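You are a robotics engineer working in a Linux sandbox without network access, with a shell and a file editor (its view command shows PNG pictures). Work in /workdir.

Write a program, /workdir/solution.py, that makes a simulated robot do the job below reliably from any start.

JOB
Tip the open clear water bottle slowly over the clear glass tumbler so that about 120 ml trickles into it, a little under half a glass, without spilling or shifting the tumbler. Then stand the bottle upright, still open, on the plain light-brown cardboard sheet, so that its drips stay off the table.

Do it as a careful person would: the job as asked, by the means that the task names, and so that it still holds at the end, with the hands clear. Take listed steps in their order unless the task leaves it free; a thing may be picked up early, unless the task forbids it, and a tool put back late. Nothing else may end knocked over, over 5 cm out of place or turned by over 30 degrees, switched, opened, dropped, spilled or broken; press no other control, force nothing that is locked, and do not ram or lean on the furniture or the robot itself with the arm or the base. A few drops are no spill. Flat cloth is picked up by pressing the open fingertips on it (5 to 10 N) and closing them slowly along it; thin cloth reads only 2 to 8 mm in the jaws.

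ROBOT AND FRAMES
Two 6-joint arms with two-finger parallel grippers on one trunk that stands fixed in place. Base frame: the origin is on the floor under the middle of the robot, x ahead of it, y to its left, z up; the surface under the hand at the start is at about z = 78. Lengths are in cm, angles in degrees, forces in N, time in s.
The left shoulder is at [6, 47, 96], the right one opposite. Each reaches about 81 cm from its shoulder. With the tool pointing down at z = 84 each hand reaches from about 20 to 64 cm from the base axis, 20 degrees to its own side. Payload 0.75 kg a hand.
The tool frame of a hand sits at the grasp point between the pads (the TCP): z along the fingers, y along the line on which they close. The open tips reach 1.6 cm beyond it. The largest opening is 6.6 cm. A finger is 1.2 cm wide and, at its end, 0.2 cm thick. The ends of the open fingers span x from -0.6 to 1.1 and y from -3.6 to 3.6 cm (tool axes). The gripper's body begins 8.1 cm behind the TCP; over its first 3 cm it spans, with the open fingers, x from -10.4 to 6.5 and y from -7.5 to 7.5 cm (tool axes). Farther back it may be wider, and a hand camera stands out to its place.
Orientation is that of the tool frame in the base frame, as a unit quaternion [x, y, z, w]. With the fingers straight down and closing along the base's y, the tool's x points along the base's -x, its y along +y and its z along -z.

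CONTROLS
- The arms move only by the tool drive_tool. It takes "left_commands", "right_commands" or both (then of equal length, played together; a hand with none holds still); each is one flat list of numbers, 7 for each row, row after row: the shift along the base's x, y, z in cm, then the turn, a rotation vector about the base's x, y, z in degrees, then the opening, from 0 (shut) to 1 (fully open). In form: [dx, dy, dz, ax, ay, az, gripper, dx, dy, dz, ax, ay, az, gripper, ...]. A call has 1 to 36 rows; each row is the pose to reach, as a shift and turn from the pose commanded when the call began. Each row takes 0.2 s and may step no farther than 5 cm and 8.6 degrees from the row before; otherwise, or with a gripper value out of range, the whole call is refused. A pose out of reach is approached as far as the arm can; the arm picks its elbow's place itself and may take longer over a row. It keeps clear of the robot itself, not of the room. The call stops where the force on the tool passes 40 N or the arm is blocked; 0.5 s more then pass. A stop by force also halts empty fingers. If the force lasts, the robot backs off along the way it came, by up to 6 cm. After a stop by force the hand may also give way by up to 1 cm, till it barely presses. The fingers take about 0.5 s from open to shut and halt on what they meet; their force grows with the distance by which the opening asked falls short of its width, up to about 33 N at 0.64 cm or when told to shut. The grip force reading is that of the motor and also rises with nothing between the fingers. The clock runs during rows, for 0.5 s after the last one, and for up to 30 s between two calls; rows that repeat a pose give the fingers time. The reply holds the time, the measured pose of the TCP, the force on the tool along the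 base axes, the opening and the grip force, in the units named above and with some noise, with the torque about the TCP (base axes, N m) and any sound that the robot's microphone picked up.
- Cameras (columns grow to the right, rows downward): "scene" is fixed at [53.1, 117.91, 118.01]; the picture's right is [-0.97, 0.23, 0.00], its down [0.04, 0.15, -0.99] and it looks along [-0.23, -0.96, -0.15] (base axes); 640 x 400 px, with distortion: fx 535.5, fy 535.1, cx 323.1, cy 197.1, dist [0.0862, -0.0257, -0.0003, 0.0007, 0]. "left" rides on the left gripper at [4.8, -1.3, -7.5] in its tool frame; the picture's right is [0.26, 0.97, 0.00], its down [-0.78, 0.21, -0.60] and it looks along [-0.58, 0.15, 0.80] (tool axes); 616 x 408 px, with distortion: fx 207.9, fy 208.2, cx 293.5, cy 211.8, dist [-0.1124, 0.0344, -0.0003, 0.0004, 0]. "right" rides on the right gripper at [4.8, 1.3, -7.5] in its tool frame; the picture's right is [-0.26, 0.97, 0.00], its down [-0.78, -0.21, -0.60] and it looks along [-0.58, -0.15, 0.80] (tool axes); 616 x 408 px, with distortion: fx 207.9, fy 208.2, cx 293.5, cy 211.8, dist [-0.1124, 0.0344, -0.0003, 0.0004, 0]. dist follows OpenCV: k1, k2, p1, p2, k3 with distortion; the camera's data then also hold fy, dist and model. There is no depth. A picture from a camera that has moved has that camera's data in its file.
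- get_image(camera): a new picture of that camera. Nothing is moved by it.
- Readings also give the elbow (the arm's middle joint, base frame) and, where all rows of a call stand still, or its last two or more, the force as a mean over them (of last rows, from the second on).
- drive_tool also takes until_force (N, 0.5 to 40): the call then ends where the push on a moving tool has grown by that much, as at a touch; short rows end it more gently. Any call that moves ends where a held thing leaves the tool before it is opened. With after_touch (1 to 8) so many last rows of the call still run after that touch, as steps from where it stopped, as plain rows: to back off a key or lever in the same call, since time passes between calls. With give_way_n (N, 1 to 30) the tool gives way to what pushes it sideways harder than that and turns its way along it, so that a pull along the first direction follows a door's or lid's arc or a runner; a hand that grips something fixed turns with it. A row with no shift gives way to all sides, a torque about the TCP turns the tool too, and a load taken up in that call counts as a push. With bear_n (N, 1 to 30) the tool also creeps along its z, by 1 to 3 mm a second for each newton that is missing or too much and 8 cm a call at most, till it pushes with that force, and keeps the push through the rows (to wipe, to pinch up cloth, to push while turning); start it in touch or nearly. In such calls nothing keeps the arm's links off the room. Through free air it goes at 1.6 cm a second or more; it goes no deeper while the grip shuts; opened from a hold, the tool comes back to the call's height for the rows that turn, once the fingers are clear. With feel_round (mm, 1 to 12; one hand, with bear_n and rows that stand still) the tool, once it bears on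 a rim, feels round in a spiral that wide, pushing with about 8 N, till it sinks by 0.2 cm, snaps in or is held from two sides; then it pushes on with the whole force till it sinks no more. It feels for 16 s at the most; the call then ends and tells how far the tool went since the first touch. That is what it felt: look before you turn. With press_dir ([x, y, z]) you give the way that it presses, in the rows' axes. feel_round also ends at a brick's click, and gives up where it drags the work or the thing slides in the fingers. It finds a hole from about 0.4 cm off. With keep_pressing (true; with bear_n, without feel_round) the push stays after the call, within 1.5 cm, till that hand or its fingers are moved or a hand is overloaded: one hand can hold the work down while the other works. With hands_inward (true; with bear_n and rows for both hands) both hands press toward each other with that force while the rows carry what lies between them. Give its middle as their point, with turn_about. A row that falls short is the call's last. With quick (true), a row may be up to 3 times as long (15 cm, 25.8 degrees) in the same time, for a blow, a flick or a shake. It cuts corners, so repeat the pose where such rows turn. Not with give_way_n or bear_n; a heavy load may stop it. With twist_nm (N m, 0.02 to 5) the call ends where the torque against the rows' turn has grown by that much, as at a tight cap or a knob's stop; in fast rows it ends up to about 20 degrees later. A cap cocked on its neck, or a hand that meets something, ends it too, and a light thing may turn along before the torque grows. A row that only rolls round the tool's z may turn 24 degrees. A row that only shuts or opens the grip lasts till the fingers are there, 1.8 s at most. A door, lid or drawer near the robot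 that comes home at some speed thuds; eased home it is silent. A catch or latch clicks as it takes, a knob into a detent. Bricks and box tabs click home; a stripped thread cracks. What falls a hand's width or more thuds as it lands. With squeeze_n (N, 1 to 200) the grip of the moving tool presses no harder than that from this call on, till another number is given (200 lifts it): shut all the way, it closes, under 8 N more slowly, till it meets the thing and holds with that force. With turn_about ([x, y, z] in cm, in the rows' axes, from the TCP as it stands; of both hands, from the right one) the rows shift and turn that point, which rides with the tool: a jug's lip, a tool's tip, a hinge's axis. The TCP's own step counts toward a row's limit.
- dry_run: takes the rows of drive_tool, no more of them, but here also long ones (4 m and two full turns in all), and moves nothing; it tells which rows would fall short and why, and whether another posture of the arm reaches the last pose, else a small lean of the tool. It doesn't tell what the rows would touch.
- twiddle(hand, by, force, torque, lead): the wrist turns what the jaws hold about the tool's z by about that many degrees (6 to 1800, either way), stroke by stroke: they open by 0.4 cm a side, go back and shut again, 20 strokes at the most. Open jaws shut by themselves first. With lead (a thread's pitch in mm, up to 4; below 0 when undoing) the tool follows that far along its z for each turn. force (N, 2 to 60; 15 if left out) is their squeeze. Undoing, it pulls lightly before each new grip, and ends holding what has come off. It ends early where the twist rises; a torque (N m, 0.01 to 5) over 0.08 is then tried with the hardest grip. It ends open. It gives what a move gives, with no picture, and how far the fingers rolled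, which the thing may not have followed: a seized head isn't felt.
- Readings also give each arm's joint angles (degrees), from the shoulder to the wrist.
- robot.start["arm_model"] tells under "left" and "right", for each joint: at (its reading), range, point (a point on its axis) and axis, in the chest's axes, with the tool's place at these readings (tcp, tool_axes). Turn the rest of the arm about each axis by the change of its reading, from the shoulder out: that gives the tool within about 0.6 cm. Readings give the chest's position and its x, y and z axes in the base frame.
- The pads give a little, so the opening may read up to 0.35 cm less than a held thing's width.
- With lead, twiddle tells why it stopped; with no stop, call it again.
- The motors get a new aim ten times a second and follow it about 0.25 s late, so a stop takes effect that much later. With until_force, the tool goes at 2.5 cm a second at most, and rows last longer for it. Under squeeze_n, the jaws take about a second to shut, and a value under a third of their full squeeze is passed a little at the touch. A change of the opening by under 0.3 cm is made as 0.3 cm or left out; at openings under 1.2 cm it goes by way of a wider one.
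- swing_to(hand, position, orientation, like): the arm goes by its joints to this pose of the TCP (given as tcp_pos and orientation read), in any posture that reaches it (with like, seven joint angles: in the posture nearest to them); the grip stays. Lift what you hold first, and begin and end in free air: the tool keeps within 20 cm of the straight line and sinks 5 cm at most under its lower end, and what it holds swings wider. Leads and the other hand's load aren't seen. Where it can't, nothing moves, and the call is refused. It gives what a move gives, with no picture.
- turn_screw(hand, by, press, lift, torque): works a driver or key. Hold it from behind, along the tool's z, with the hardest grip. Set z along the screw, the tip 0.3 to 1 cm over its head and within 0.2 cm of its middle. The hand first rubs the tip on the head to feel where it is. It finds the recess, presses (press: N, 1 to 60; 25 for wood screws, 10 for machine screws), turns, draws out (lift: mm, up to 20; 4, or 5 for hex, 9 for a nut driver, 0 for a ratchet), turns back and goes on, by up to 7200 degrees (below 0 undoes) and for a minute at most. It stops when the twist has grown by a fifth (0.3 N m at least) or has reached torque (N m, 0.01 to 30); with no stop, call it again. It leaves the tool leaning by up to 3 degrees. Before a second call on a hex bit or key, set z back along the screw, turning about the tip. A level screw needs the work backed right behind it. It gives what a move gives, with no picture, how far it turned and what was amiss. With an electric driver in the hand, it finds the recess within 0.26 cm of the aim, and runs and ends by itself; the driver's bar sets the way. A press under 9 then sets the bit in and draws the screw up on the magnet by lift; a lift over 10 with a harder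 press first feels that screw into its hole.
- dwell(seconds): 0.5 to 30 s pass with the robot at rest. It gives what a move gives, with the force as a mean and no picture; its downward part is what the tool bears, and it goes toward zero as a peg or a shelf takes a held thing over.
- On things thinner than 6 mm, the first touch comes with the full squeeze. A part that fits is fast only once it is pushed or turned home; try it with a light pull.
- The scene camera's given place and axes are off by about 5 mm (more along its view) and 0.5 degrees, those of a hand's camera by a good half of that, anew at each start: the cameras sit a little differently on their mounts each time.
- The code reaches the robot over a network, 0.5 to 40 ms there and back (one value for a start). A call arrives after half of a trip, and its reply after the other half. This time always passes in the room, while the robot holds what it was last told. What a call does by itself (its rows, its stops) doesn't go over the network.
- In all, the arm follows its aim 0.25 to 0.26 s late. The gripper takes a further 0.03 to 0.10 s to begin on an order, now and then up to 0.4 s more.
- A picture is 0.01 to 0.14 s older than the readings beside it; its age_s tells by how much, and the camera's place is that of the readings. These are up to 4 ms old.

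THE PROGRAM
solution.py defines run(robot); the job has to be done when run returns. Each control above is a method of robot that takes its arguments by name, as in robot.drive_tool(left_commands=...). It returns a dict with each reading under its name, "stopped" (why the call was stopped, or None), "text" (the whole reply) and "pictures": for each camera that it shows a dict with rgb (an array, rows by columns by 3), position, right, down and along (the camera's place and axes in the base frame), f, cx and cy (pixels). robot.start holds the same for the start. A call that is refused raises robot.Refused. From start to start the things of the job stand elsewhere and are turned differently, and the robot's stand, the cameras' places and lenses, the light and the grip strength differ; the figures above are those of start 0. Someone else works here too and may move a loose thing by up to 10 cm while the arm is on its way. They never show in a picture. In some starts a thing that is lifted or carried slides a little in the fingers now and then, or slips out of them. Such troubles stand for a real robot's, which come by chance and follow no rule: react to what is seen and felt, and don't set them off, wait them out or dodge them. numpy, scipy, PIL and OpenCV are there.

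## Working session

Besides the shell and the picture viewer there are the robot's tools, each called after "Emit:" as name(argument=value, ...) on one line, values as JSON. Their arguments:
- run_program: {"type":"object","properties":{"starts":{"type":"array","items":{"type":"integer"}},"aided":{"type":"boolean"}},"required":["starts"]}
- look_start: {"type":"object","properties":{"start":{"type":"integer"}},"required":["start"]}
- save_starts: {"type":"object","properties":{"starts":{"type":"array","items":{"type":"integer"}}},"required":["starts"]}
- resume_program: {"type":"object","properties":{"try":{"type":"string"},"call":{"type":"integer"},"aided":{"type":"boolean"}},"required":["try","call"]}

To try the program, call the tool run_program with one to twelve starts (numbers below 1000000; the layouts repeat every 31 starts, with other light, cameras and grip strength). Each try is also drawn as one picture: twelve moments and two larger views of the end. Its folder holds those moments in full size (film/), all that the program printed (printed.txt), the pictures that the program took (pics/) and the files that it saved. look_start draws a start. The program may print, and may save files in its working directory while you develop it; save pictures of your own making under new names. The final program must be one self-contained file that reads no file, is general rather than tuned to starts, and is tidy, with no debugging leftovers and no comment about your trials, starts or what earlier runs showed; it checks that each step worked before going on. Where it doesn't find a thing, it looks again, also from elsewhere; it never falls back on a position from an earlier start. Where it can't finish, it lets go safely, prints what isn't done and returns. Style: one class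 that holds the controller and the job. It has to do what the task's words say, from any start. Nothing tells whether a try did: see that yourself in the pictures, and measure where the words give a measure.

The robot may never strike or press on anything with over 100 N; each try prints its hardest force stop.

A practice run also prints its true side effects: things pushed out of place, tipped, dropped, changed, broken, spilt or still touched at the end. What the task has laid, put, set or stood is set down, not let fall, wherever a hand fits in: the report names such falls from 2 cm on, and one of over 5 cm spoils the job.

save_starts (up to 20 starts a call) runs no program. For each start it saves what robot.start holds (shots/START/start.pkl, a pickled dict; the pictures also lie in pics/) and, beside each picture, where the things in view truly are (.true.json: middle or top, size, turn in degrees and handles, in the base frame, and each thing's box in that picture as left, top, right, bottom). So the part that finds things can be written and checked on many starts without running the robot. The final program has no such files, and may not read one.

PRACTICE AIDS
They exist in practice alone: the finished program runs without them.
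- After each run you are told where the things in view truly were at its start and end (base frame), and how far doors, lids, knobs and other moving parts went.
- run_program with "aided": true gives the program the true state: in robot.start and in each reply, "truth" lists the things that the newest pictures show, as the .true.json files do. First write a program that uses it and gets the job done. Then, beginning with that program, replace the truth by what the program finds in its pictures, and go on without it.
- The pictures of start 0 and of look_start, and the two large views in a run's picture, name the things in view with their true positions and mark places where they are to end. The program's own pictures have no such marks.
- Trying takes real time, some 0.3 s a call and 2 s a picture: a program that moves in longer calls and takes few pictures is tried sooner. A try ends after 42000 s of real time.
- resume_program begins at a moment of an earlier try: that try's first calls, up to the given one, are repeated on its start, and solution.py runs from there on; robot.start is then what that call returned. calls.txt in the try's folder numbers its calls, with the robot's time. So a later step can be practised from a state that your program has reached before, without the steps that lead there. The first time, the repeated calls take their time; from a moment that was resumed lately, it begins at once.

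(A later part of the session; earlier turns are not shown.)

```bash
cd /workdir && cmp solution.py final_v7.py && echo same; wc -l solution.py; ls; ls tries 2>/dev/null | tail -5
```

```text
same
1623 solution.py
avg.py
build.sh
common.py
crop.py
dev1.py
dev2.py
dev3.py
dev4.py
dev5.py
dev6.py
dev7.py
dev8.py
devlib.py
e1.py
e2.py
e3.py
e4.py
ed.py
exp1.py
exp2.py
exp3.py
exp4.py
explib.py
final_v5.py
final_v6.py
final_v7.py
fits.pkl
gc
gc1.txt
gc2.txt
gl.py
gm.pkl
mg.py
model.json
mont.py
obs.pkl
ov.py
p1.py
pics
reach.py
runs
shots
sm.sh
solution.py
src
src_v1
src_v2
src_v3
src_v4
src_v5
src_v6
src_v7
ss.sh
start0
t1.py
t10.py
t11.py
t12.py
t13.py
t14.py
t15.py
t16.py
t17.py
t18.pkl
t18.py
t19.py
t2.py
t20.py
t21.py
t22.py
t23.py
t24.py
t25.py
t26.py
t27.py
t28.py
t29.py
t3.py
t30.py
t31.py
t32.py
t33.py
t34.py
t35.py
t36.py
t37.py
t38.py
t39.py
t4.py
t40.py
t41.py
t42.py
t43.py
t44.py
t45.py
t46.py
t47.py
t48.py
t49.pkl
t49.py
t5.py
t50.pkl
t50.py
t51.py
t52.py
t53.py
t54.py
t55.pkl
t55.py
t56.py
t57.py
t58.py
t59.py
t6.py
t60.py
t61.py
t62.py
t63.py
t64.pkl
t64.py
t65.py
t66.py
t67.py
t68.py
t7.py
t70.py
t71.py
t72.py
t73.py
t74.py
t75.py
t76.py
t77.py
t78.py
t79.py
t8.py
t80.py
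t81.py
t82.py
t83.py
t84.py
t85.py
t86.py
t87.py
t88.py
t89.py
t9.py
t90.py
t91.py
t92.py
tbl.py
tc.npy
tq.py
tr.sh
ul.py
view
vis.py
z1.py
```

```bash
cd /workdir && sed -n 1,420p solution.py
```

```text
"""Pour about 120 ml from the water bottle into the tumbler, then stand the bottle on the cardboard.

One hand takes the bottle from the side and tips it by rolling its wrist. The other hand's camera
watches the bottle's mouth and the water level. Lengths are in cm, angles in degrees, volumes in ml.
"""
from contextlib import suppress
from types import SimpleNamespace

import cv2
import numpy as np
from scipy import ndimage
from scipy.spatial.transform import Rotation

UP = np.array([0.0, 0.0, 1.0])
CIRCLE = np.array([[np.cos(a), np.sin(a), 0.0] for a in np.radians(np.arange(0, 360, 45))])
TABLE = 78.0
SIDES = {"left": 1, "right": -1}

# The bottle, from its foot up.
BOTTLE_RADIUS, BOTTLE_HEIGHT = 3.2, 21.3
LABEL_LOW, LABEL_HIGH = 6.25, 11.3
RING_RADIUS, RING_HEIGHT = 1.5, 19.95
MOUTH_RADIUS = 1.2

# The tumbler; its inside is a cone.
RIM_RADIUS, RIM_HEIGHT = 3.85, 9.2
FLOOR_RADIUS, FLOOR_HEIGHT = 3.34, 1.2
BASE_RADIUS, WALL_RADIUS, WALL_FLARE = 3.37, 3.5, 0.057
INNER_RIM_RADIUS = 3.7

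# The sheet. Tints are the logarithms of green and of blue over red; the sheet's is given over the wood's.
SHEET_HALF, SHEET_THICKNESS = np.array([11.5, 7.9]), 0.2
WOOD_TINT, SHEET_TINT = np.array([-0.31, -0.68]), np.array([0.14, 0.21])

TOPS = {"bottle": BOTTLE_HEIGHT, "tumbler": RIM_HEIGHT, "sheet": SHEET_THICKNESS}

# The arms.
UPPER_ARM, FOREARM, WRIST_TO_TCP, ELBOW_OFFSET = 30.6, 30.0, 20.0, 11.3
# Outline of a finger as its camera sees it: tool x, distance out from the pad, tool z.
FINGER = np.array([[-0.77, 0.0, -2.0], [-0.06, 0.0, 1.6], [0.91, 0.0, 1.6], [1.35, 1.37, -1.0]])
# The hand as balls: tool x, y, z and radius.
HAND = np.array([[0, 3.6, 0, 1], [0, -3.6, 0, 1], [0, 5, -5, 2], [0, -5, -5, 2], [0, 6, -9.5, 2],
                 [0, -6, -9.5, 2], [5.1, 1.5, -7.5, 1.6], [5.1, -1.5, -7.5, 1.6], [-8, 0, -9.5, 3],
                 [0, 0, -14, 4], [0, 0, -20, 4.5]])
BEAM_FRONT, BEAM_TOP = 18.0, 83.3  # the beam that carries the arms

# The way of doing the job.
AMOUNT, LEEWAY = 120.0, 14.0
GRIP_HEIGHT, GRIP_PITCH = 9.5, 12.0
SQUEEZE = 16.0  # N: a harder grip may dent the thin, open bottle
GRIP_AHEAD = 0.1  # of the bottle's axis from the TCP; held deeper, it creeps into the hand
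LOST_GAP = 4.3  # the fingers come closer than this only without the bottle's body between them
STAND_OFF, SLOPE = 14.0, 0.3  # from this far the hand goes in to the bottle, and this steeply down
LIFTING_SPAN = 49.0  # with the wrist much farther out than this, the shoulder cannot lift the full bottle
BEARING = 11.0  # N: the downward reading at which the hand takes over most of the bottle's weight
CARRY_HEIGHT, CLEAR_HEIGHT = 4.5, 12.5  # of the bottle's foot: as a rule, and while the tumbler is out of sight
RELAY = 18.0  # the planning cost of leaving the bottle for the other arm
HIGH = 113.0  # the hand clears everything on the table at this height
READY_TILT, POUR_TILT, MAX_TILT = 60.0, 82.0, 92.0
LIP_BEFORE_MIDDLE, LIP_OVER_RIM = 0.8, 3.6  # at POUR_TILT
BLIND_TILT = 5.5  # the most to tip on while water runs and its level doesn't show
GAUGE_FACTOR = 1.04  # the level shows a little lower than it is
TRICKLE, STOPPING_TIME = 6.0, 0.3  # ml a second; how long the stream runs on when it is to stop

# Where to search, and the poses to search from: x, y to the hand's own side, z, yaw, pitch.
AREA = np.array([16.0, -48.0]), np.array([70.0, 40.0])
SURVEYS = [[(26, 17, 113, 0, 88), (29, 17, 117, -14, 62)],
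           [(24, 28, 113, -35, 92), (38, 12, 116, 0, 80), (36, 24, 115, -40, 60)],
           [(22, 12, 115, 20, 85), (30, 12, 116, 15, 55), (44, 20, 113, -20, 75)]]
LOOKOUTS = [(0, 20), (40, 14), (-40, 14), (0, 30), (0, 10)]  # for one thing: swerve and distance
PARKED = (27, 34, 115, -25, 70)

# The estimate: each arm's joint offsets, then x and y of each thing.
SLOTS = {"left": slice(0, 7), "right": slice(7, 14),
         "bottle": slice(14, 16), "tumbler": slice(16, 18), "sheet": slice(18, 20)}
JOINT_ERRORS = np.array([0.9, 1.0, 0.0, 1.2, 2.8, 2.0, 2.4])


class Failure(Exception):
    """A step of the job cannot be finished."""


class Setback(Failure):
    """The bottle has to be taken anew, after a search for it and for the thing that is missing."""

    def __init__(self, reason, missing="bottle"):
        super().__init__(reason)
        self.missing = missing


# ---------------------------------------------------------------- geometry

def unit(v):
    return v / np.linalg.norm(v, axis=-1, keepdims=True)


def heading(angle):
    """The level unit vector with this azimuth."""
    return np.array([np.cos(np.radians(angle)), np.sin(np.radians(angle)), 0.0])


def azimuth(v):
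    return np.degrees(np.arctan2(v[1], v[0]))


def at_height(point, z):
    return np.array([point[0], point[1], z])


def apart(a, b):
    """Distance of two points as seen from above."""
    return np.hypot(a[0] - b[0], a[1] - b[1])


def turn(vector):
    return Rotation.from_rotvec(vector, degrees=True).as_matrix()


def turn_between(start, end):
    return Rotation.from_matrix(end @ start.T).as_rotvec(degrees=True)


def tilt(axis):
    return np.degrees(np.arccos(np.clip(axis[2], -1, 1)))


def tool_frame(yaw, pitch):
    """Tool axes for fingers that point along yaw and dip by pitch, with the camera below them."""
    along = heading(yaw) * np.cos(np.radians(pitch)) - UP * np.sin(np.radians(pitch))
    across = heading(yaw + 90)
    return np.stack([np.cross(across, along), across, along], axis=1)


def spokes(axis, toward, angles):
    """Unit vectors square to the axis, at these angles from the side that faces `toward`."""
    front = unit(toward - axis * (toward @ axis))
    angles = np.radians(angles)[:, None]
    return np.cos(angles) * front + np.sin(angles) * np.cross(axis, front)


# ---------------------------------------------------------------- pictures

def project(shot, points):
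    """Pixels of points in the base frame; those behind the camera land outside the picture."""
    local = (points - shot.position) @ shot.axes.T
    xy = np.clip(local[..., :2] / np.maximum(local[..., 2:], 1e-3), -5, 5)
    r2 = (xy ** 2).sum(-1, keepdims=True)
    return xy * (1 + r2 * (shot.dist[0] + r2 * shot.dist[1])) * shot.focal + shot.centre


def sample(image, pixels):
    pixels = np.asarray(pixels, np.float32)
    grid = pixels.reshape(len(pixels), -1, 2)
    values = cv2.remap(image, grid, None, cv2.INTER_LINEAR, borderMode=cv2.BORDER_REPLICATE)
    return values.reshape(pixels.shape[:-1] + image.shape[2:])


def finger_outline(side, gap):
    return np.stack([FINGER[:, 0], side * (gap / 2 + FINGER[:, 1]), FINGER[:, 2]], axis=1)


def make_shot(picture, mount, tcp, tool, gap=None):
    """A hand camera's picture as log colours, with its pose and the part that is clear of fingers."""
    shot = SimpleNamespace(
        tcp=tcp, tool=tool, position=tcp + tool @ mount.position, axes=mount.axes @ tool.T,
        focal=np.array([picture["f"], picture.get("fy", picture["f"])]),
        centre=np.array([picture["cx"], picture["cy"]]), dist=picture.get("dist", (0, 0)),
        colour=np.log(np.asarray(picture["rgb"], np.float32) + 12))
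    free = np.zeros(shot.colour.shape[:2], np.uint8)
    free[2:-2, 2:-2] = 1
    for side in (-1, 1) if gap is not None else ():
        corners = project(shot, tcp + finger_outline(side, gap) @ tool.T)
        corners[[0, 3]] = corners[[1, 2]] + 900 * unit(corners[[0, 3]] - corners[[1, 2]])
        cv2.fillPoly(free, [np.int32(corners)], 0)
        cv2.polylines(free, [np.int32(corners)], True, 0, 7)
    shot.free = free.astype(np.float32)
    return shot


def camera_axes(picture):
    return np.array([picture["right"], picture["down"], picture["along"]], float)


def find_mount(picture, tcp, tool, gap):
    """Where a camera sits on its hand, set right by the fingers that it sees."""
    mount = SimpleNamespace(axes=camera_axes(picture) @ tool, given=(picture["position"] - tcp) @ tool)
    mount.position = mount.given
    mount.position = mount.given - fit_fingers(make_shot(picture, mount, tcp, tool), gap)
    mount.view = make_shot(picture, mount, np.zeros(3), np.eye(3), gap)
    mount.margins = cv2.distanceTransform(np.uint8(mount.view.free), cv2.DIST_L2, 3)
    return mount


def darkness(colour):
    return -colour.mean(-1)


def greenness(colour):
    return colour[..., 1] - np.maximum(colour[..., 0], colour[..., 2])


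def yellowness(colour):
    return np.maximum(colour[..., 1] - colour[..., 2] - np.abs(colour[..., 0] - colour[..., 1]), 0)


def whiteness(colour):
    return saturate(0.3 - np.ptp(colour, axis=-1), 0.1) * saturate(colour.mean(-1) - 4.3, 0.3)


def greyness(colour):
    """Rises from wood to water, glass and paper."""
    return colour[..., 2] - colour[..., 0]


def without_arms(shot):
    """The shot with all that is as broad and black as the robot taken for hidden."""
    black = np.uint8((darkness(shot.colour) > -4.5) & (greyness(shot.colour) > -0.2))
    black = cv2.dilate(cv2.erode(black, np.ones((5, 5))), np.ones((9, 9)))
    return SimpleNamespace(**{**vars(shot), "free": shot.free * (black == 0)})


CONTRASTS = np.array([[1, 1, 1], [-3, 0, 3], [-2, 4, -2]]).T / 3  # brightness and two tints
STEP = 0.5  # pixels between the samples across an outline


def rise(values, blur):
    """Height of a step up along the second axis."""
    return ndimage.gaussian_filter1d(values, blur / STEP, 1, order=1, mode="nearest") * 2.5 * blur / STEP


def ridge(values, half_width):
    """How far a value stands out over both its neighbours along the second axis."""
    smooth = ndimage.gaussian_filter1d(values, max(0.5, half_width / 4) / STEP, 1, mode="nearest")
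    k = int(round(half_width / STEP))
    padded = np.pad(smooth, ((0, 0), (k, k)), mode="edge")
    return smooth - np.maximum(padded[:, :-2 * k], padded[:, 2 * k:])


def saturate(values, half):
    values = np.maximum(values, 0)
    return values / (values + half)


def curve(points, inward, cue, weight=1.0):
    """A piece of outline; `cue` rates colour profiles that run across it toward `inward`."""
    return SimpleNamespace(points=points, inward=inward, cue=cue, weight=weight)


def across(shot, piece):
    pixels = project(shot, piece.points)
    normals = unit(np.gradient(pixels, axis=0)[:, ::-1] * [1, -1] + 1e-9)
    inward = project(shot, piece.points + 0.05 * piece.inward) - pixels
    return pixels, normals * np.where((normals * inward).sum(1) < 0, -1, 1)[:, None]


def responses(shot, piece, reach):
    """Cue values across a piece of outline, and where they can be seen."""
    pixels, normals = across(shot, piece)
    offsets = np.arange(-reach, reach + STEP / 2, STEP)
    spots = pixels[:, None] + offsets[:, None] * normals[:, None]
    return piece.cue(sample(shot.colour, spots)), sample(shot.free, spots) > 0.99


def rate_outline(shot, pieces):
    """For each piece of an outline, its mean cue and the share of it that is in view."""
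    match, in_view = [], []
    for piece in pieces:
        values, seen = responses(shot, piece, 12)
        middle = values.shape[1] // 2
        seen = seen[:, middle]
        match.append(values[seen, middle - 1:middle + 2].max(1).mean() if seen.any() else 0.0)
        in_view.append(seen.mean())
    return np.array(match), np.array(in_view)


def align(shot, outline, spread, prior=0.02):
    """Find the parameters at which outline(parameters) lies best on the picture.

    A cross-entropy search, from blurred cues to sharp ones, around zero and within about
    `spread`. Gives the parameters and the outline's rating there.
    """
    rng = np.random.default_rng(0)
    spread = np.asarray(spread, float)
    best = np.zeros(len(spread))
    for scope in (1.0, 0.35, 0.12):
        pieces = outline(best * spread)
        pixels, normals = (np.vstack(part) for part in zip(*(across(shot, p) for p in pieces)))
        moved = [np.vstack([p.points for p in outline((best + 0.01 * e) * spread)])
                 for e in np.eye(len(best))]
        slopes = np.stack([((project(shot, m) - pixels) * normals).sum(1) / 0.01 for m in moved])
        sway = np.linalg.norm(slopes, axis=0)
        reach = int(np.clip(2.5 * scope * np.median(sway), 4, 70)) + 8
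        table = []
        for piece in pieces:
            values, seen = responses(shot, piece, reach)
            table.append(np.where(seen, values, 0.15) * piece.weight / len(values))
        table = np.vstack(table) / sum(p.weight for p in pieces)
        mean, cover = np.zeros(len(best)), np.eye(len(best)) * scope ** 2
        for blur in np.geomspace(max(0.35 * scope * np.median(sway), 0.5), 0.4, 10):
            soft = ndimage.gaussian_filter1d(table, blur / STEP, 1, mode="nearest")
            tries = rng.multivariate_normal(mean, cover, 900)
            index = np.clip((tries @ slopes + reach) / STEP + 0.5, 0, table.shape[1] - 1).astype(int)
            score = soft[np.arange(len(soft)), index].sum(1)
            score -= prior / (1 + blur) * ((best + tries) ** 2).sum(1) / 2
            elite = tries[np.argsort(score)[-60:]]
            mean, cover = elite.mean(0), 1.5 * np.cov(elite.T).reshape(cover.shape) + 0.1 * cover
        best = best + mean
    return (best * spread, *rate_outline(shot, outline(best * spread)))


def lean(axis, angles):
    """The axis turned by two small angles about directions square to it."""
    return turn(angles @ spokes(axis, np.array([0.3, 0.2, -0.1]) + np.cross(axis, UP), [0, 90])) @ axis


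def fit_fingers(shot, gap):
    """How far the fingers appear from where they should, in the tool's axes."""
    def cue(profiles):
        return saturate(rise(darkness(profiles), 1.2), 0.4)

    def outline(shift):
        pieces = []
        for side in (-1, 1):
            corners = shot.tcp + (finger_outline(side, gap) + shift) @ shot.tool.T
            for start, end in zip(corners[:-1], corners[1:]):
                points = start + np.linspace(0.1, 0.9, 12)[:, None] * (end - start)
                pieces.append(curve(points, unit(corners.mean(0) - points), cue))
        return pieces

    return align(shot, outline, [0.35] * 3)[0]


def ring_outline(shot, centre, axis, span):
    """The yellow ring at the bottle's neck, to `span` degrees either side of its near point.

    From below it is dark amber, and the bottle's shoulder hides its far half.
    """
    view = shot.position - centre
    from_below = unit(view) @ axis < -0.4
    half_width = np.clip(0.35 * shot.focal[0] / np.linalg.norm(view), 2.5, 6)

    def cue(profiles):
        return saturate(ridge(-greyness(profiles) / 2 if from_below else yellowness(profiles), half_width), 0.12)

    circle = spokes(axis, view, np.linspace(-1, 1, 36) * (min(span, 85) if from_below else span))
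    return curve(centre + RING_RADIUS * circle, -circle, cue)


def bottle_outline(shot, foot, axis, waist=BOTTLE_RADIUS):
    """The label's two green borders and two sides, and the ring."""
    view = shot.position - foot
    distance = np.linalg.norm(view - axis * (view @ axis))
    flank = np.degrees(np.arccos(min(BOTTLE_RADIUS / distance, 0.9)))
    arc = BOTTLE_RADIUS * spokes(axis, view, np.linspace(-0.9, 0.9, 30) * flank)

    def border(profiles):
        return saturate(rise(greenness(profiles), 1.2), 0.1)

    def side(profiles):
        return saturate(np.linalg.norm(rise(profiles, 1.0), axis=-1), 0.25)

    pieces = [curve(foot + LABEL_LOW * axis + arc, axis, border),
              curve(foot + LABEL_HIGH * axis + arc, -axis, border)]
    heights = np.linspace(LABEL_LOW + 0.1, LABEL_HIGH - 0.1, 24)[:, None]
    for spoke in spokes(axis, view, [-flank, flank]):
        pieces.append(curve(foot + heights * axis + waist * spoke, -spoke, side, 0.8))
    return pieces + [ring_outline(shot, foot + RING_HEIGHT * axis, axis, 130)]


def tumbler_outline(shot, foot, axis):
    """The dark rim, the greyish floor or top of the water, the near edge of the base and the two sides.
    Over water the base pales, and the water's lower edge stands in for it."""
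    view = shot.position - foot
    zoom = shot.focal[0] / np.linalg.norm(view - RIM_HEIGHT * axis)

    def rim(profiles):
        return saturate(ridge(darkness(profiles), np.clip(0.3 * zoom, 2.0, 4)), 0.15)

    def floor(profiles):
        return saturate(rise(greyness(profiles), 1.5), 0.08)

    circle = spokes(axis, view, np.linspace(-175, 175, 60))
    base = foot + FLOOR_HEIGHT * axis * (shot.level > FLOOR_HEIGHT + 0.3)
    pieces = [curve(foot + RIM_HEIGHT * axis + RIM_RADIUS * circle, -circle, rim, 1.5),
              curve(foot + shot.level * axis + inner_radius(shot.level) * circle, -circle, floor),
              curve(base + BASE_RADIUS * circle[20:40], -circle[20:40], floor, 0.4)]
    above = view @ axis
    flank = np.degrees(np.arccos(min(outer_radius(above) / np.linalg.norm(view - above * axis), 0.9)))
    heights = np.linspace(1.0, RIM_HEIGHT - 1.0, 20)[:, None]
    return pieces + [curve(foot + heights * axis + outer_radius(heights) * spoke, -spoke, floor, 0.5)
                     for spoke in spokes(axis, view, [-flank, flank])]


def fit_standing(shot, outline, foot, axis, pivot, shift, angle):
    """A round thing near a guessed pose, which may be off by `shift` and by `angle` about `pivot`."""
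    def pose(x):
        leaning = lean(axis, x[3:])
        return foot + x[:3] + pivot * (axis - leaning), leaning

    x, match, in_view = align(shot, lambda x: outline(shot, *pose(x)), [shift] * 3 + [angle] * 2)
    found_foot, found_axis = pose(x)
    return SimpleNamespace(foot=found_foot, axis=found_axis, match=match, in_view=in_view)


def table_grid(low, high, pitch):
    x, y = np.meshgrid(np.arange(low[0], high[0], pitch), np.arange(low[1], high[1], pitch), indexing="ij")
    return np.stack([x, y, np.full_like(x, TABLE)], axis=-1)


def peaks(score, spacing, count):
    """Indices of the highest local maxima of a map."""
    tops = np.argwhere((score == ndimage.maximum_filter(score, spacing)) & (score > 0))
    return [tuple(top) for top in tops[np.argsort(-score[tuple(tops.T)])[:count]]]


def rim_candidates(shot, low, high, count=4):
    """Spots over which a dark circle of about the rim's size shows at the rim's height."""
    pitch, margin = 0.2, 5.5
    spots = table_grid(low - margin, high + margin, pitch)
    pixels = project(shot, spots + RIM_HEIGHT * UP)
```

Emit:
run_program(starts=[310,311,312,313,314,315,316,317,318,319,320,322])

```text
start 310: the program ran to its end; ended at 189 s after 247 calls; force stops 0; side effects: none; picture: runs/046_start310/film.png
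truly, at the start (base frame, cm): water bottle middle [46.4, 10.1, 88.6], turned -161.0 degrees; tumbler middle [34.4, 26.2, 82.6], turned 167.0 degrees; packing board middle [36.0, -23.8, 78.1], turned -129.0 degrees; poetry book cover middle [63.0, 41.6, 81.1], turned to -0.0 degrees (shut 0.0, open 180.0); book middle [63.0, 41.2, 79.5], turned -90.0 degrees; middle table drawer middle [44.8, -2.5, 65.7], slid to 0.0 (shut 0.0, open 33.0); lid middle [63.0, 5.0, 78.6], turned -90.0 degrees
truly, at the end (base frame, cm): water bottle middle [36.1, -21.6, 88.9], turned 145.0 degrees; tumbler middle [34.4, 26.2, 82.6], turned 167.0 degrees; packing board middle [36.0, -23.8, 78.1], turned -129.0 degrees; kitchen scale tare button middle [54.4, -22.5, 79.9], slid to -0.0 (shut 0.0, open 0.2)
truly, parts that move: poetry book cover turns from 0 (shut) to 180 (open) degrees: -0 at the start, -0 to -0 on the way, -0 at the end; middle table drawer slides from 0 (shut) to 330 (open) mm: 0 at the start, 0 to 0 on the way, 0 at the end; kitchen scale tare button slides from 0 (shut) to 2 (open) mm: -0 at the start, -0 to -0 on the way, -0 at the end; left table drawer slides from 0 (shut) to 330 (open) mm: 0 at the start, 0 to 0 on the way, 0 at the end; spray bottle trigger turns from 0 (shut) to 20 (open) degrees: -0 at the start, -0 to -0 on the way, -0 at the end; right table drawer slides from 0 (shut) to 330 (open) mm: 0 at the start, 0 to 0 on the way, 0 at the end; history book cover turns from 0 (shut) to 180 (open) degrees: -0 at the start, -0 to -0 on the way, -0 at the end
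Poured about 120 ml; the bottle stands on the sheet.

start 311: the program ran to its end; ended at 228 s after 314 calls; force stops 0; side effects: none; picture: runs/046_start311/film.png
truly, at the start (base frame, cm): water bottle middle [50.2, -1.0, 88.6], turned -68.0 degrees; tumbler middle [51.6, 15.2, 82.6], turned 117.0 degrees; packing board middle [42.9, -23.6, 78.1], turned -68.0 degrees
truly, at the end (base frame, cm): water bottle middle [41.0, -20.0, 88.9], turned -103.0 degrees; tumbler middle [51.6, 15.2, 82.6], turned 117.0 degrees; packing board middle [42.9, -23.6, 78.1], turned -68.0 degrees; kitchen scale tare button middle [59.4, -32.5, 79.9], slid to -0.0 (shut 0.0, open 0.2)
truly, parts that move: middle table drawer slides from 0 (shut) to 330 (open) mm: 0 at the start, 0 to 0 on the way, 0 at the end; poetry book cover turns from 0 (shut) to 180 (open) degrees: -0 at the start, -0 to -0 on the way, -0 at the end; kitchen scale tare button slides from 0 (shut) to 2 (open) mm: -0 at the start, -0 to -0 on the way, -0 at the end; left table drawer slides from 0 (shut) to 330 (open) mm: 0 at the start, 0 to 0 on the way, 0 at the end; spray bottle trigger turns from 0 (shut) to 20 (open) degrees: -0 at the start, -0 to -0 on the way, -0 at the end; desk fan vanes turns from 0 (shut) to 180 (open) degrees: -0 at the start, -0 to -0 on the way, -0 at the end; desk fan speed dial turns from 0 (shut) to 120 (open) degrees: 0 at the start, 0 to 0 on the way, 0 at the end
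Poured about 120 ml; the bottle stands on the sheet.

start 312: the program ran to its end; ended at 294 s after 352 calls; force stops 0; side effects: none; picture: runs/046_start312/film.png
truly, at the start (base frame, cm): water bottle middle [52.8, 8.9, 88.6], turned -108.0 degrees; tumbler middle [41.2, 11.5, 82.6], turned 71.0 degrees; packing board middle [37.1, -28.0, 78.1], turned -130.0 degrees; kitchen scale tare button middle [54.4, -27.5, 79.9], slid to -0.0 (shut 0.0, open 0.2)
truly, at the end (base frame, cm): water bottle middle [38.4, -26.1, 88.9], turned -161.0 degrees; tumbler middle [41.2, 11.5, 82.6], turned 71.0 degrees; packing board middle [37.1, -28.0, 78.1], turned -130.0 degrees; kitchen scale tare button middle [54.4, -27.5, 79.9], slid to -0.0 (shut 0.0, open 0.2)
truly, parts that move: kitchen scale tare button slides from 0 (shut) to 2 (open) mm: -0 at the start, -0 to -0 on the way, -0 at the end; spray bottle trigger turns from 0 (shut) to 20 (open) degrees: -0 at the start, -0 to -0 on the way, -0 at the end; middle table drawer slides from 0 (shut) to 330 (open) mm: 0 at the start, 0 to 0 on the way, 0 at the end; poetry book cover turns from 0 (shut) to 180 (open) degrees: -0 at the start, -0 to -0 on the way, -0 at the end; desk fan speed dial turns from 0 (shut) to 120 (open) degrees: 0 at the start, 0 to 0 on the way, 0 at the end; history book cover turns from 0 (shut) to 180 (open) degrees: -0 at the start, -0 to -0 on the way, -0 at the end; right table drawer slides from 0 (shut) to 330 (open) mm: 0 at the start, 0 to 0 on the way, 0 at the end
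Starting anew: the bottle could not be lifted.
Starting anew: the bottle could not be lifted.
Poured about 118 ml; the bottle stands on the sheet.

start 313: the program ran to its end; ended at 187 s after 244 calls; force stops 0; side effects: none; picture: runs/046_start313/film.png
truly, at the start (base frame, cm): water bottle middle [53.1, -6.9, 88.6], turned -53.0 degrees; tumbler middle [35.5, 8.4, 82.6], turned 32.0 degrees; packing board middle [35.7, -28.5, 78.1], turned -159.0 degrees
truly, at the end (base frame, cm): water bottle middle [38.0, -28.2, 88.9], turned -45.0 degrees; tumbler middle [35.5, 8.4, 82.6], turned 32.0 degrees; packing board middle [35.7, -28.5, 78.1], turned -159.0 degrees; kitchen scale tare button middle [54.4, -32.5, 79.9], slid to -0.0 (shut 0.0, open 0.2); index card middle [55.5, -45.0, 78.0], turned -85.0 degrees; kitchen scale middle [63.0, -27.0, 78.9], turned -90.0 degrees
truly, parts that move: kitchen scale tare button slides from 0 (shut) to 2 (open) mm: -0 at the start, -0 to -0 on the way, -0 at the end; poetry book cover turns from 0 (shut) to 180 (open) degrees: -0 at the start, -0 to -0 on the way, -0 at the end; spray bottle trigger turns from 0 (shut) to 20 (open) degrees: -0 at the start, -0 to -0 on the way, -0 at the end; middle table drawer slides from 0 (shut) to 330 (open) mm: 0 at the start, 0 to 0 on the way, 0 at the end; left table drawer slides from 0 (shut) to 330 (open) mm: 0 at the start, 0 to 0 on the way, 0 at the end; right table drawer slides from 0 (shut) to 330 (open) mm: 0 at the start, 0 to 0 on the way, 0 at the end; history book cover turns from 0 (shut) to 180 (open) degrees: -0 at the start, -0 to -0 on the way, -0 at the end
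Poured about 118 ml; the bottle stands on the sheet.

start 314: the program ran to its end; ended at 197 s after 269 calls; force stops 0; side effects: none; picture: runs/046_start314/film.png
truly, at the start (base frame, cm): water bottle middle [31.0, 2.3, 88.6], turned -110.0 degrees; tumbler middle [53.0, 9.1, 82.6], turned -8.0 degrees; packing board middle [34.8, -25.2, 78.1], turned 138.0 degrees; kitchen scale middle [63.0, -22.0, 78.9], turned -90.0 degrees; index card middle [55.5, -40.0, 78.0], turned -85.0 degrees
truly, at the end (base frame, cm): water bottle middle [30.9, -21.6, 88.9], turned -113.0 degrees; tumbler middle [53.0, 9.1, 82.6], turned -8.0 degrees; packing board middle [34.8, -25.2, 78.1], turned 138.0 degrees; kitchen scale tare button middle [54.4, -27.5, 79.9], slid to -0.0 (shut 0.0, open 0.2)
truly, parts that move: poetry book cover turns from 0 (shut) to 180 (open) degrees: -0 at the start, -0 to -0 on the way, -0 at the end; middle table drawer slides from 0 (shut) to 330 (open) mm: 0 at the start, 0 to 0 on the way, 0 at the end; left table drawer slides from 0 (shut) to 330 (open) mm: 0 at the start, 0 to 0 on the way, 0 at the end; spray bottle trigger turns from 0 (shut) to 20 (open) degrees: -0 at the start, -0 to -0 on the way, -0 at the end; kitchen scale tare button slides from 0 (shut) to 2 (open) mm: -0 at the start, -0 to -0 on the way, -0 at the end; desk fan speed dial turns from 0 (shut) to 120 (open) degrees: 0 at the start, 0 to 0 on the way, 0 at the end; desk fan vanes turns from 0 (shut) to 180 (open) degrees: -0 at the start, -0 to -0 on the way, -0 at the end
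Poured about 122 ml; the bottle stands on the sheet.

start 315: the program ran to its end; ended at 339 s after 432 calls; force stops 0; side effects: none; picture: runs/046_start315/film.png
truly, at the start (base frame, cm): water bottle middle [56.5, -1.4, 88.6], turned 82.0 degrees; tumbler middle [42.6, 28.2, 82.6], turned -67.0 degrees; packing board middle [34.4, -14.3, 78.1], turned -167.0 degrees; kitchen scale tare button middle [54.4, -27.5, 79.9], slid to -0.0 (shut 0.0, open 0.2)
truly, at the end (base frame, cm): water bottle middle [33.5, -12.8, 88.9], turned 35.0 degrees; tumbler middle [42.6, 28.2, 82.6], turned -67.0 degrees; packing board middle [34.4, -14.3, 78.1], turned -167.0 degrees
truly, parts that move: kitchen scale tare button slides from 0 (shut) to 2 (open) mm: -0 at the start, -0 to -0 on the way, -0 at the end; spray bottle trigger turns from 0 (shut) to 20 (open) degrees: -0 at the start, -0 to -0 on the way, -0 at the end; poetry book cover turns from 0 (shut) to 180 (open) degrees: -0 at the start, -0 to -0 on the way, -0 at the end; middle table drawer slides from 0 (shut) to 330 (open) mm: 0 at the start, 0 to 0 on the way, 0 at the end; left table drawer slides from 0 (shut) to 330 (open) mm: 0 at the start, 0 to 0 on the way, 0 at the end; desk fan speed dial turns from 0 (shut) to 120 (open) degrees: 0 at the start, 0 to 0 on the way, 0 at the end; desk fan vanes turns from 0 (shut) to 180 (open) degrees: -0 at the start, -0 to -0 on the way, -0 at the end
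Starting anew: the bottle has slid in the fingers.
Poured about 128 ml; the bottle stands on the sheet.

start 316: the program ran to its end; ended at 162 s after 213 calls; force stops 0; side effects: none; picture: runs/046_start316/film.png
truly, at the start (base frame, cm): water bottle middle [48.1, 5.4, 88.6], turned 148.0 degrees; tumbler middle [32.7, 15.3, 82.6], turned -173.0 degrees; packing board middle [35.6, -19.9, 78.1], turned -52.0 degrees; index card middle [55.5, -35.0, 78.0], turned -85.0 degrees; kitchen scale middle [63.0, -17.0, 78.9], turned -90.0 degrees; lid middle [63.0, 5.0, 78.6], turned -90.0 degrees
truly, at the end (base frame, cm): water bottle middle [34.9, -20.8, 88.9], turned 155.0 degrees; tumbler middle [32.7, 15.3, 82.6], turned -173.0 degrees; packing board middle [35.6, -19.9, 78.1], turned -52.0 degrees; index card middle [55.5, -35.0, 78.0], turned -85.0 degrees
truly, parts that move: kitchen scale tare button slides from 0 (shut) to 2 (open) mm: -0 at the start, -0 to -0 on the way, -0 at the end; middle table drawer slides from 0 (shut) to 330 (open) mm: 0 at the start, 0 to 0 on the way, 0 at the end; poetry book cover turns from 0 (shut) to 180 (open) degrees: -0 at the start, -0 to -0 on the way, -0 at the end; spray bottle trigger turns from 0 (shut) to 20 (open) degrees: -0 at the start, -0 to -0 on the way, -0 at the end; right table drawer slides from 0 (shut) to 330 (open) mm: 0 at the start, 0 to 0 on the way, 0 at the end; history book cover turns from 0 (shut) to 180 (open) degrees: -0 at the start, -0 to -0 on the way, -0 at the end
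Poured about 114 ml; the bottle stands on the sheet.

start 317: the program ran to its end; ended at 220 s after 268 calls; force stops 1, the hardest at 40 N; side effects: none; picture: runs/046_start317/film.png
truly, at the start (base frame, cm): water bottle middle [45.5, -3.4, 88.6], turned 151.0 degrees; tumbler middle [31.5, 9.0, 82.6], turned -51.0 degrees; packing board middle [36.4, -28.1, 78.1], turned -65.0 degrees
truly, at the end (base frame, cm): water bottle middle [36.6, -27.8, 88.9], turned 128.0 degrees; tumbler middle [31.5, 9.0, 82.6], turned -51.0 degrees; packing board middle [36.4, -28.1, 78.1], turned -65.0 degrees; kitchen scale tare button middle [54.4, -32.5, 79.9], slid to -0.0 (shut 0.0, open 0.2)
truly, parts that move: kitchen scale tare button slides from 0 (shut) to 2 (open) mm: -0 at the start, -0 to -0 on the way, -0 at the end; middle table drawer slides from 0 (shut) to 330 (open) mm: 0 at the start, 0 to 0 on the way, 0 at the end; poetry book cover turns from 0 (shut) to 180 (open) degrees: -0 at the start, -0 to -0 on the way, -0 at the end; spray bottle trigger turns from 0 (shut) to 20 (open) degrees: -0 at the start, -0 to -0 on the way, -0 at the end; left table drawer slides from 0 (shut) to 330 (open) mm: 0 at the start, 0 to 0 on the way, 0 at the end
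Starting anew: the bottle has left the fingers.
Poured about 116 ml; the bottle stands on the sheet.

start 318: the program ran to its end; ended at 199 s after 275 calls; force stops 0; side effects: none; picture: runs/046_start318/film.png
truly, at the start (base frame, cm): water bottle middle [49.5, 8.5, 88.6], turned 35.0 degrees; tumbler middle [58.3, 22.5, 82.6], turned -58.0 degrees; packing board middle [35.2, -14.6, 78.1], turned 146.0 degrees; kitchen scale tare button middle [54.4, -22.5, 79.9], slid to -0.0 (shut 0.0, open 0.2)
truly, at the end (base frame, cm): water bottle middle [34.9, -14.3, 88.9], turned 16.0 degrees; tumbler middle [58.3, 22.5, 82.6], turned -58.0 degrees; packing board middle [35.2, -14.6, 78.1], turned 146.0 degrees; kitchen scale tare button middle [54.4, -22.5, 79.9], slid to -0.0 (shut 0.0, open 0.2)
truly, parts that move: kitchen scale tare button slides from 0 (shut) to 2 (open) mm: -0 at the start, -0 to -0 on the way, -0 at the end; poetry book cover turns from 0 (shut) to 180 (open) degrees: -0 at the start, -0 to -0 on the way, -0 at the end; middle table drawer slides from 0 (shut) to 330 (open) mm: 0 at the start, 0 to 0 on the way, 0 at the end; left table drawer slides from 0 (shut) to 330 (open) mm: 0 at the start, 0 to 0 on the way, 0 at the end; spray bottle trigger turns from 0 (shut) to 20 (open) degrees: -0 at the start, -0 to -0 on the way, -0 at the end; desk fan vanes turns from 0 (shut) to 180 (open) degrees: -0 at the start, -0 to -0 on the way, -0 at the end; desk fan speed dial turns from 0 (shut) to 120 (open) degrees: 0 at the start, 0 to 0 on the way, 0 at the end; press platen slides from 0 (shut) to 60 (open) mm: 0 at the start, 0 to 0 on the way, 0 at the end
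Poured about 128 ml; the bottle stands on the sheet.

start 319: the program ran to its end; ended at 209 s after 284 calls; force stops 0; side effects: none; picture: runs/046_start319/film.png
truly, at the start (base frame, cm): water bottle middle [51.5, -9.1, 88.6], turned 93.0 degrees; tumbler middle [59.5, 14.4, 82.6], turned -101.0 degrees; packing board middle [32.7, -18.5, 78.1], turned 99.0 degrees
truly, at the end (base frame, cm): water bottle middle [31.8, -16.3, 88.9], turned 69.0 degrees; tumbler middle [59.5, 14.4, 82.6], turned -101.0 degrees; packing board middle [32.7, -18.5, 78.1], turned 99.0 degrees; kitchen scale tare button middle [54.4, -32.5, 79.9], slid to -0.0 (shut 0.0, open 0.2)
truly, parts that move: kitchen scale tare button slides from 0 (shut) to 2 (open) mm: -0 at the start, -0 to -0 on the way, -0 at the end; poetry book cover turns from 0 (shut) to 180 (open) degrees: -0 at the start, -0 to -0 on the way, -0 at the end; middle table drawer slides from 0 (shut) to 330 (open) mm: 0 at the start, 0 to 0 on the way, 0 at the end; spray bottle trigger turns from 0 (shut) to 20 (open) degrees: -0 at the start, -0 to -0 on the way, -0 at the end; desk fan speed dial turns from 0 (shut) to 120 (open) degrees: 0 at the start, 0 to 0 on the way, 0 at the end; press handle turns from 0 (shut) to 1800 (open) degrees: 0 at the start, 0 to 0 on the way, 0 at the end; desk fan vanes turns from 0 (shut) to 180 (open) degrees: -0 at the start, -0 to -0 on the way, -0 at the end; press platen slides from 0 (shut) to 60 (open) mm: 0 at the start, 0 to 0 on the way, 0 at the end
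Poured about 116 ml; the bottle stands on the sheet.

start 320: the program ran to its end; ended at 171 s after 222 calls; force stops 0; side effects: none; picture: runs/046_start320/film.png
truly, at the start (base frame, cm): water bottle middle [52.1, -11.3, 88.6], turned 139.0 degrees; tumbler middle [48.6, 8.6, 82.6], turned 97.0 degrees; packing board middle [38.0, -31.0, 78.1], turned -84.0 degrees; kitchen scale tare button middle [59.4, -32.5, 79.9], slid to -0.0 (shut 0.0, open 0.2)
truly, at the end (base frame, cm): water bottle middle [39.0, -31.4, 88.9], turned 111.0 degrees; tumbler middle [48.6, 8.6, 82.6], turned 97.0 degrees; packing board middle [38.0, -31.0, 78.1], turned -84.0 degrees; kitchen scale tare button middle [59.4, -32.5, 79.9], slid to -0.0 (shut 0.0, open 0.2)
truly, parts that move: kitchen scale tare button slides from 0 (shut) to 2 (open) mm: -0 at the start, -0 to -0 on the way, -0 at the end; middle table drawer slides from 0 (shut) to 330 (open) mm: 0 at the start, 0 to 0 on the way, 0 at the end; spray bottle trigger turns from 0 (shut) to 20 (open) degrees: -0 at the start, -0 to -0 on the way, -0 at the end; poetry book cover turns from 0 (shut) to 180 (open) degrees: -0 at the start, -0 to -0 on the way, -0 at the end; desk fan speed dial turns from 0 (shut) to 120 (open) degrees: 0 at the start, 0 to 0 on the way, 0 at the end; right table drawer slides from 0 (shut) to 330 (open) mm: 0 at the start, 0 to 0 on the way, 0 at the end; history book cover turns from 0 (shut) to 180 (open) degrees: -0 at the start, -0 to -0 on the way, -0 at the end
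Poured about 116 ml; the bottle stands on the sheet.

start 322: the program ran to its end; ended at 187 s after 248 calls; force stops 0; side effects: none; picture: runs/046_start322/film.png
truly, at the start (base frame, cm): water bottle middle [38.7, 6.7, 88.6], turned 86.0 degrees; tumbler middle [61.5, 9.0, 82.6], turned -18.0 degrees; packing board middle [42.6, -16.6, 78.1], turned -69.0 degrees; kitchen scale tare button middle [59.4, -27.5, 79.9], slid to -0.0 (shut 0.0, open 0.2)
truly, at the end (base frame, cm): water bottle middle [41.5, -14.4, 88.9], turned 105.0 degrees; tumbler middle [61.5, 9.0, 82.6], turned -18.0 degrees; packing board middle [42.6, -16.6, 78.1], turned -69.0 degrees
truly, parts that move: kitchen scale tare button slides from 0 (shut) to 2 (open) mm: -0 at the start, -0 to -0 on the way, -0 at the end; poetry book cover turns from 0 (shut) to 180 (open) degrees: -0 at the start, -0 to -0 on the way, -0 at the end; left table drawer slides from 0 (shut) to 330 (open) mm: 0 at the start, 0 to 0 on the way, 0 at the end; middle table drawer slides from 0 (shut) to 330 (open) mm: 0 at the start, 0 to 0 on the way, 0 at the end; spray bottle trigger turns from 0 (shut) to 20 (open) degrees: -0 at the start, -0 to -0 on the way, -0 at the end; desk fan speed dial turns from 0 (shut) to 120 (open) degrees: 0 at the start, 0 to 0 on the way, 0 at the end; desk fan vanes turns from 0 (shut) to 180 (open) degrees: -0 at the start, -0 to -0 on the way, -0 at the end
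Poured about 118 ml; the bottle stands on the sheet.
```

```bash
cd /workdir && cat mg.py && python3 t73.py 046; python3 mg.py 310 36.1 -21.6 36.0 -23.8 -129 311 41.0 -20.0 42.9 -23.6 -68 312 38.4 -26.1 37.1 -28.0 -130 313 38.0 -28.2 35.7 -28.5 -159 314 30.9 -21.6 34.8 -25.2 138 315 33.5 -12.8 34.4 -14.3 -167 316 34.9 -20.8 35.6 -19.9 -52 317 36.6 -27.8 36.4 -28.1 -65 318 34.9 -14.3 35.2 -14.6 146 319 31.8 -16.3 32.7 -18.5 99 320 39.0 -31.4 38.0 -31.0 -84 322 41.5 -14.4 42.6 -16.6 -69
```

```text
# margin of the bottle's foot inside the sheet: name bx by sx sy yaw ...
import sys,numpy as np
a=np.array(sys.argv[1:],float).reshape(-1,6)
for n,bx,by,sx,sy,y in a:
    c,s=np.cos(np.radians(y)),np.sin(np.radians(y)); d=np.array([bx-sx,by-sy])
    print(int(n),round(min(11.5-3.2-abs(d@[c,s]),7.9-3.2-abs(d@[-s,c])),1),end=' | ')
310 3.4 | 311 4.3 | 312 4.5 | 313 4.2 | 314 3.0 | 315 3.0 | 316 3.6 | 317 4.4 | 318 4.6 | 319 4.2 | 320 3.7 | 322 4.5 | 
```

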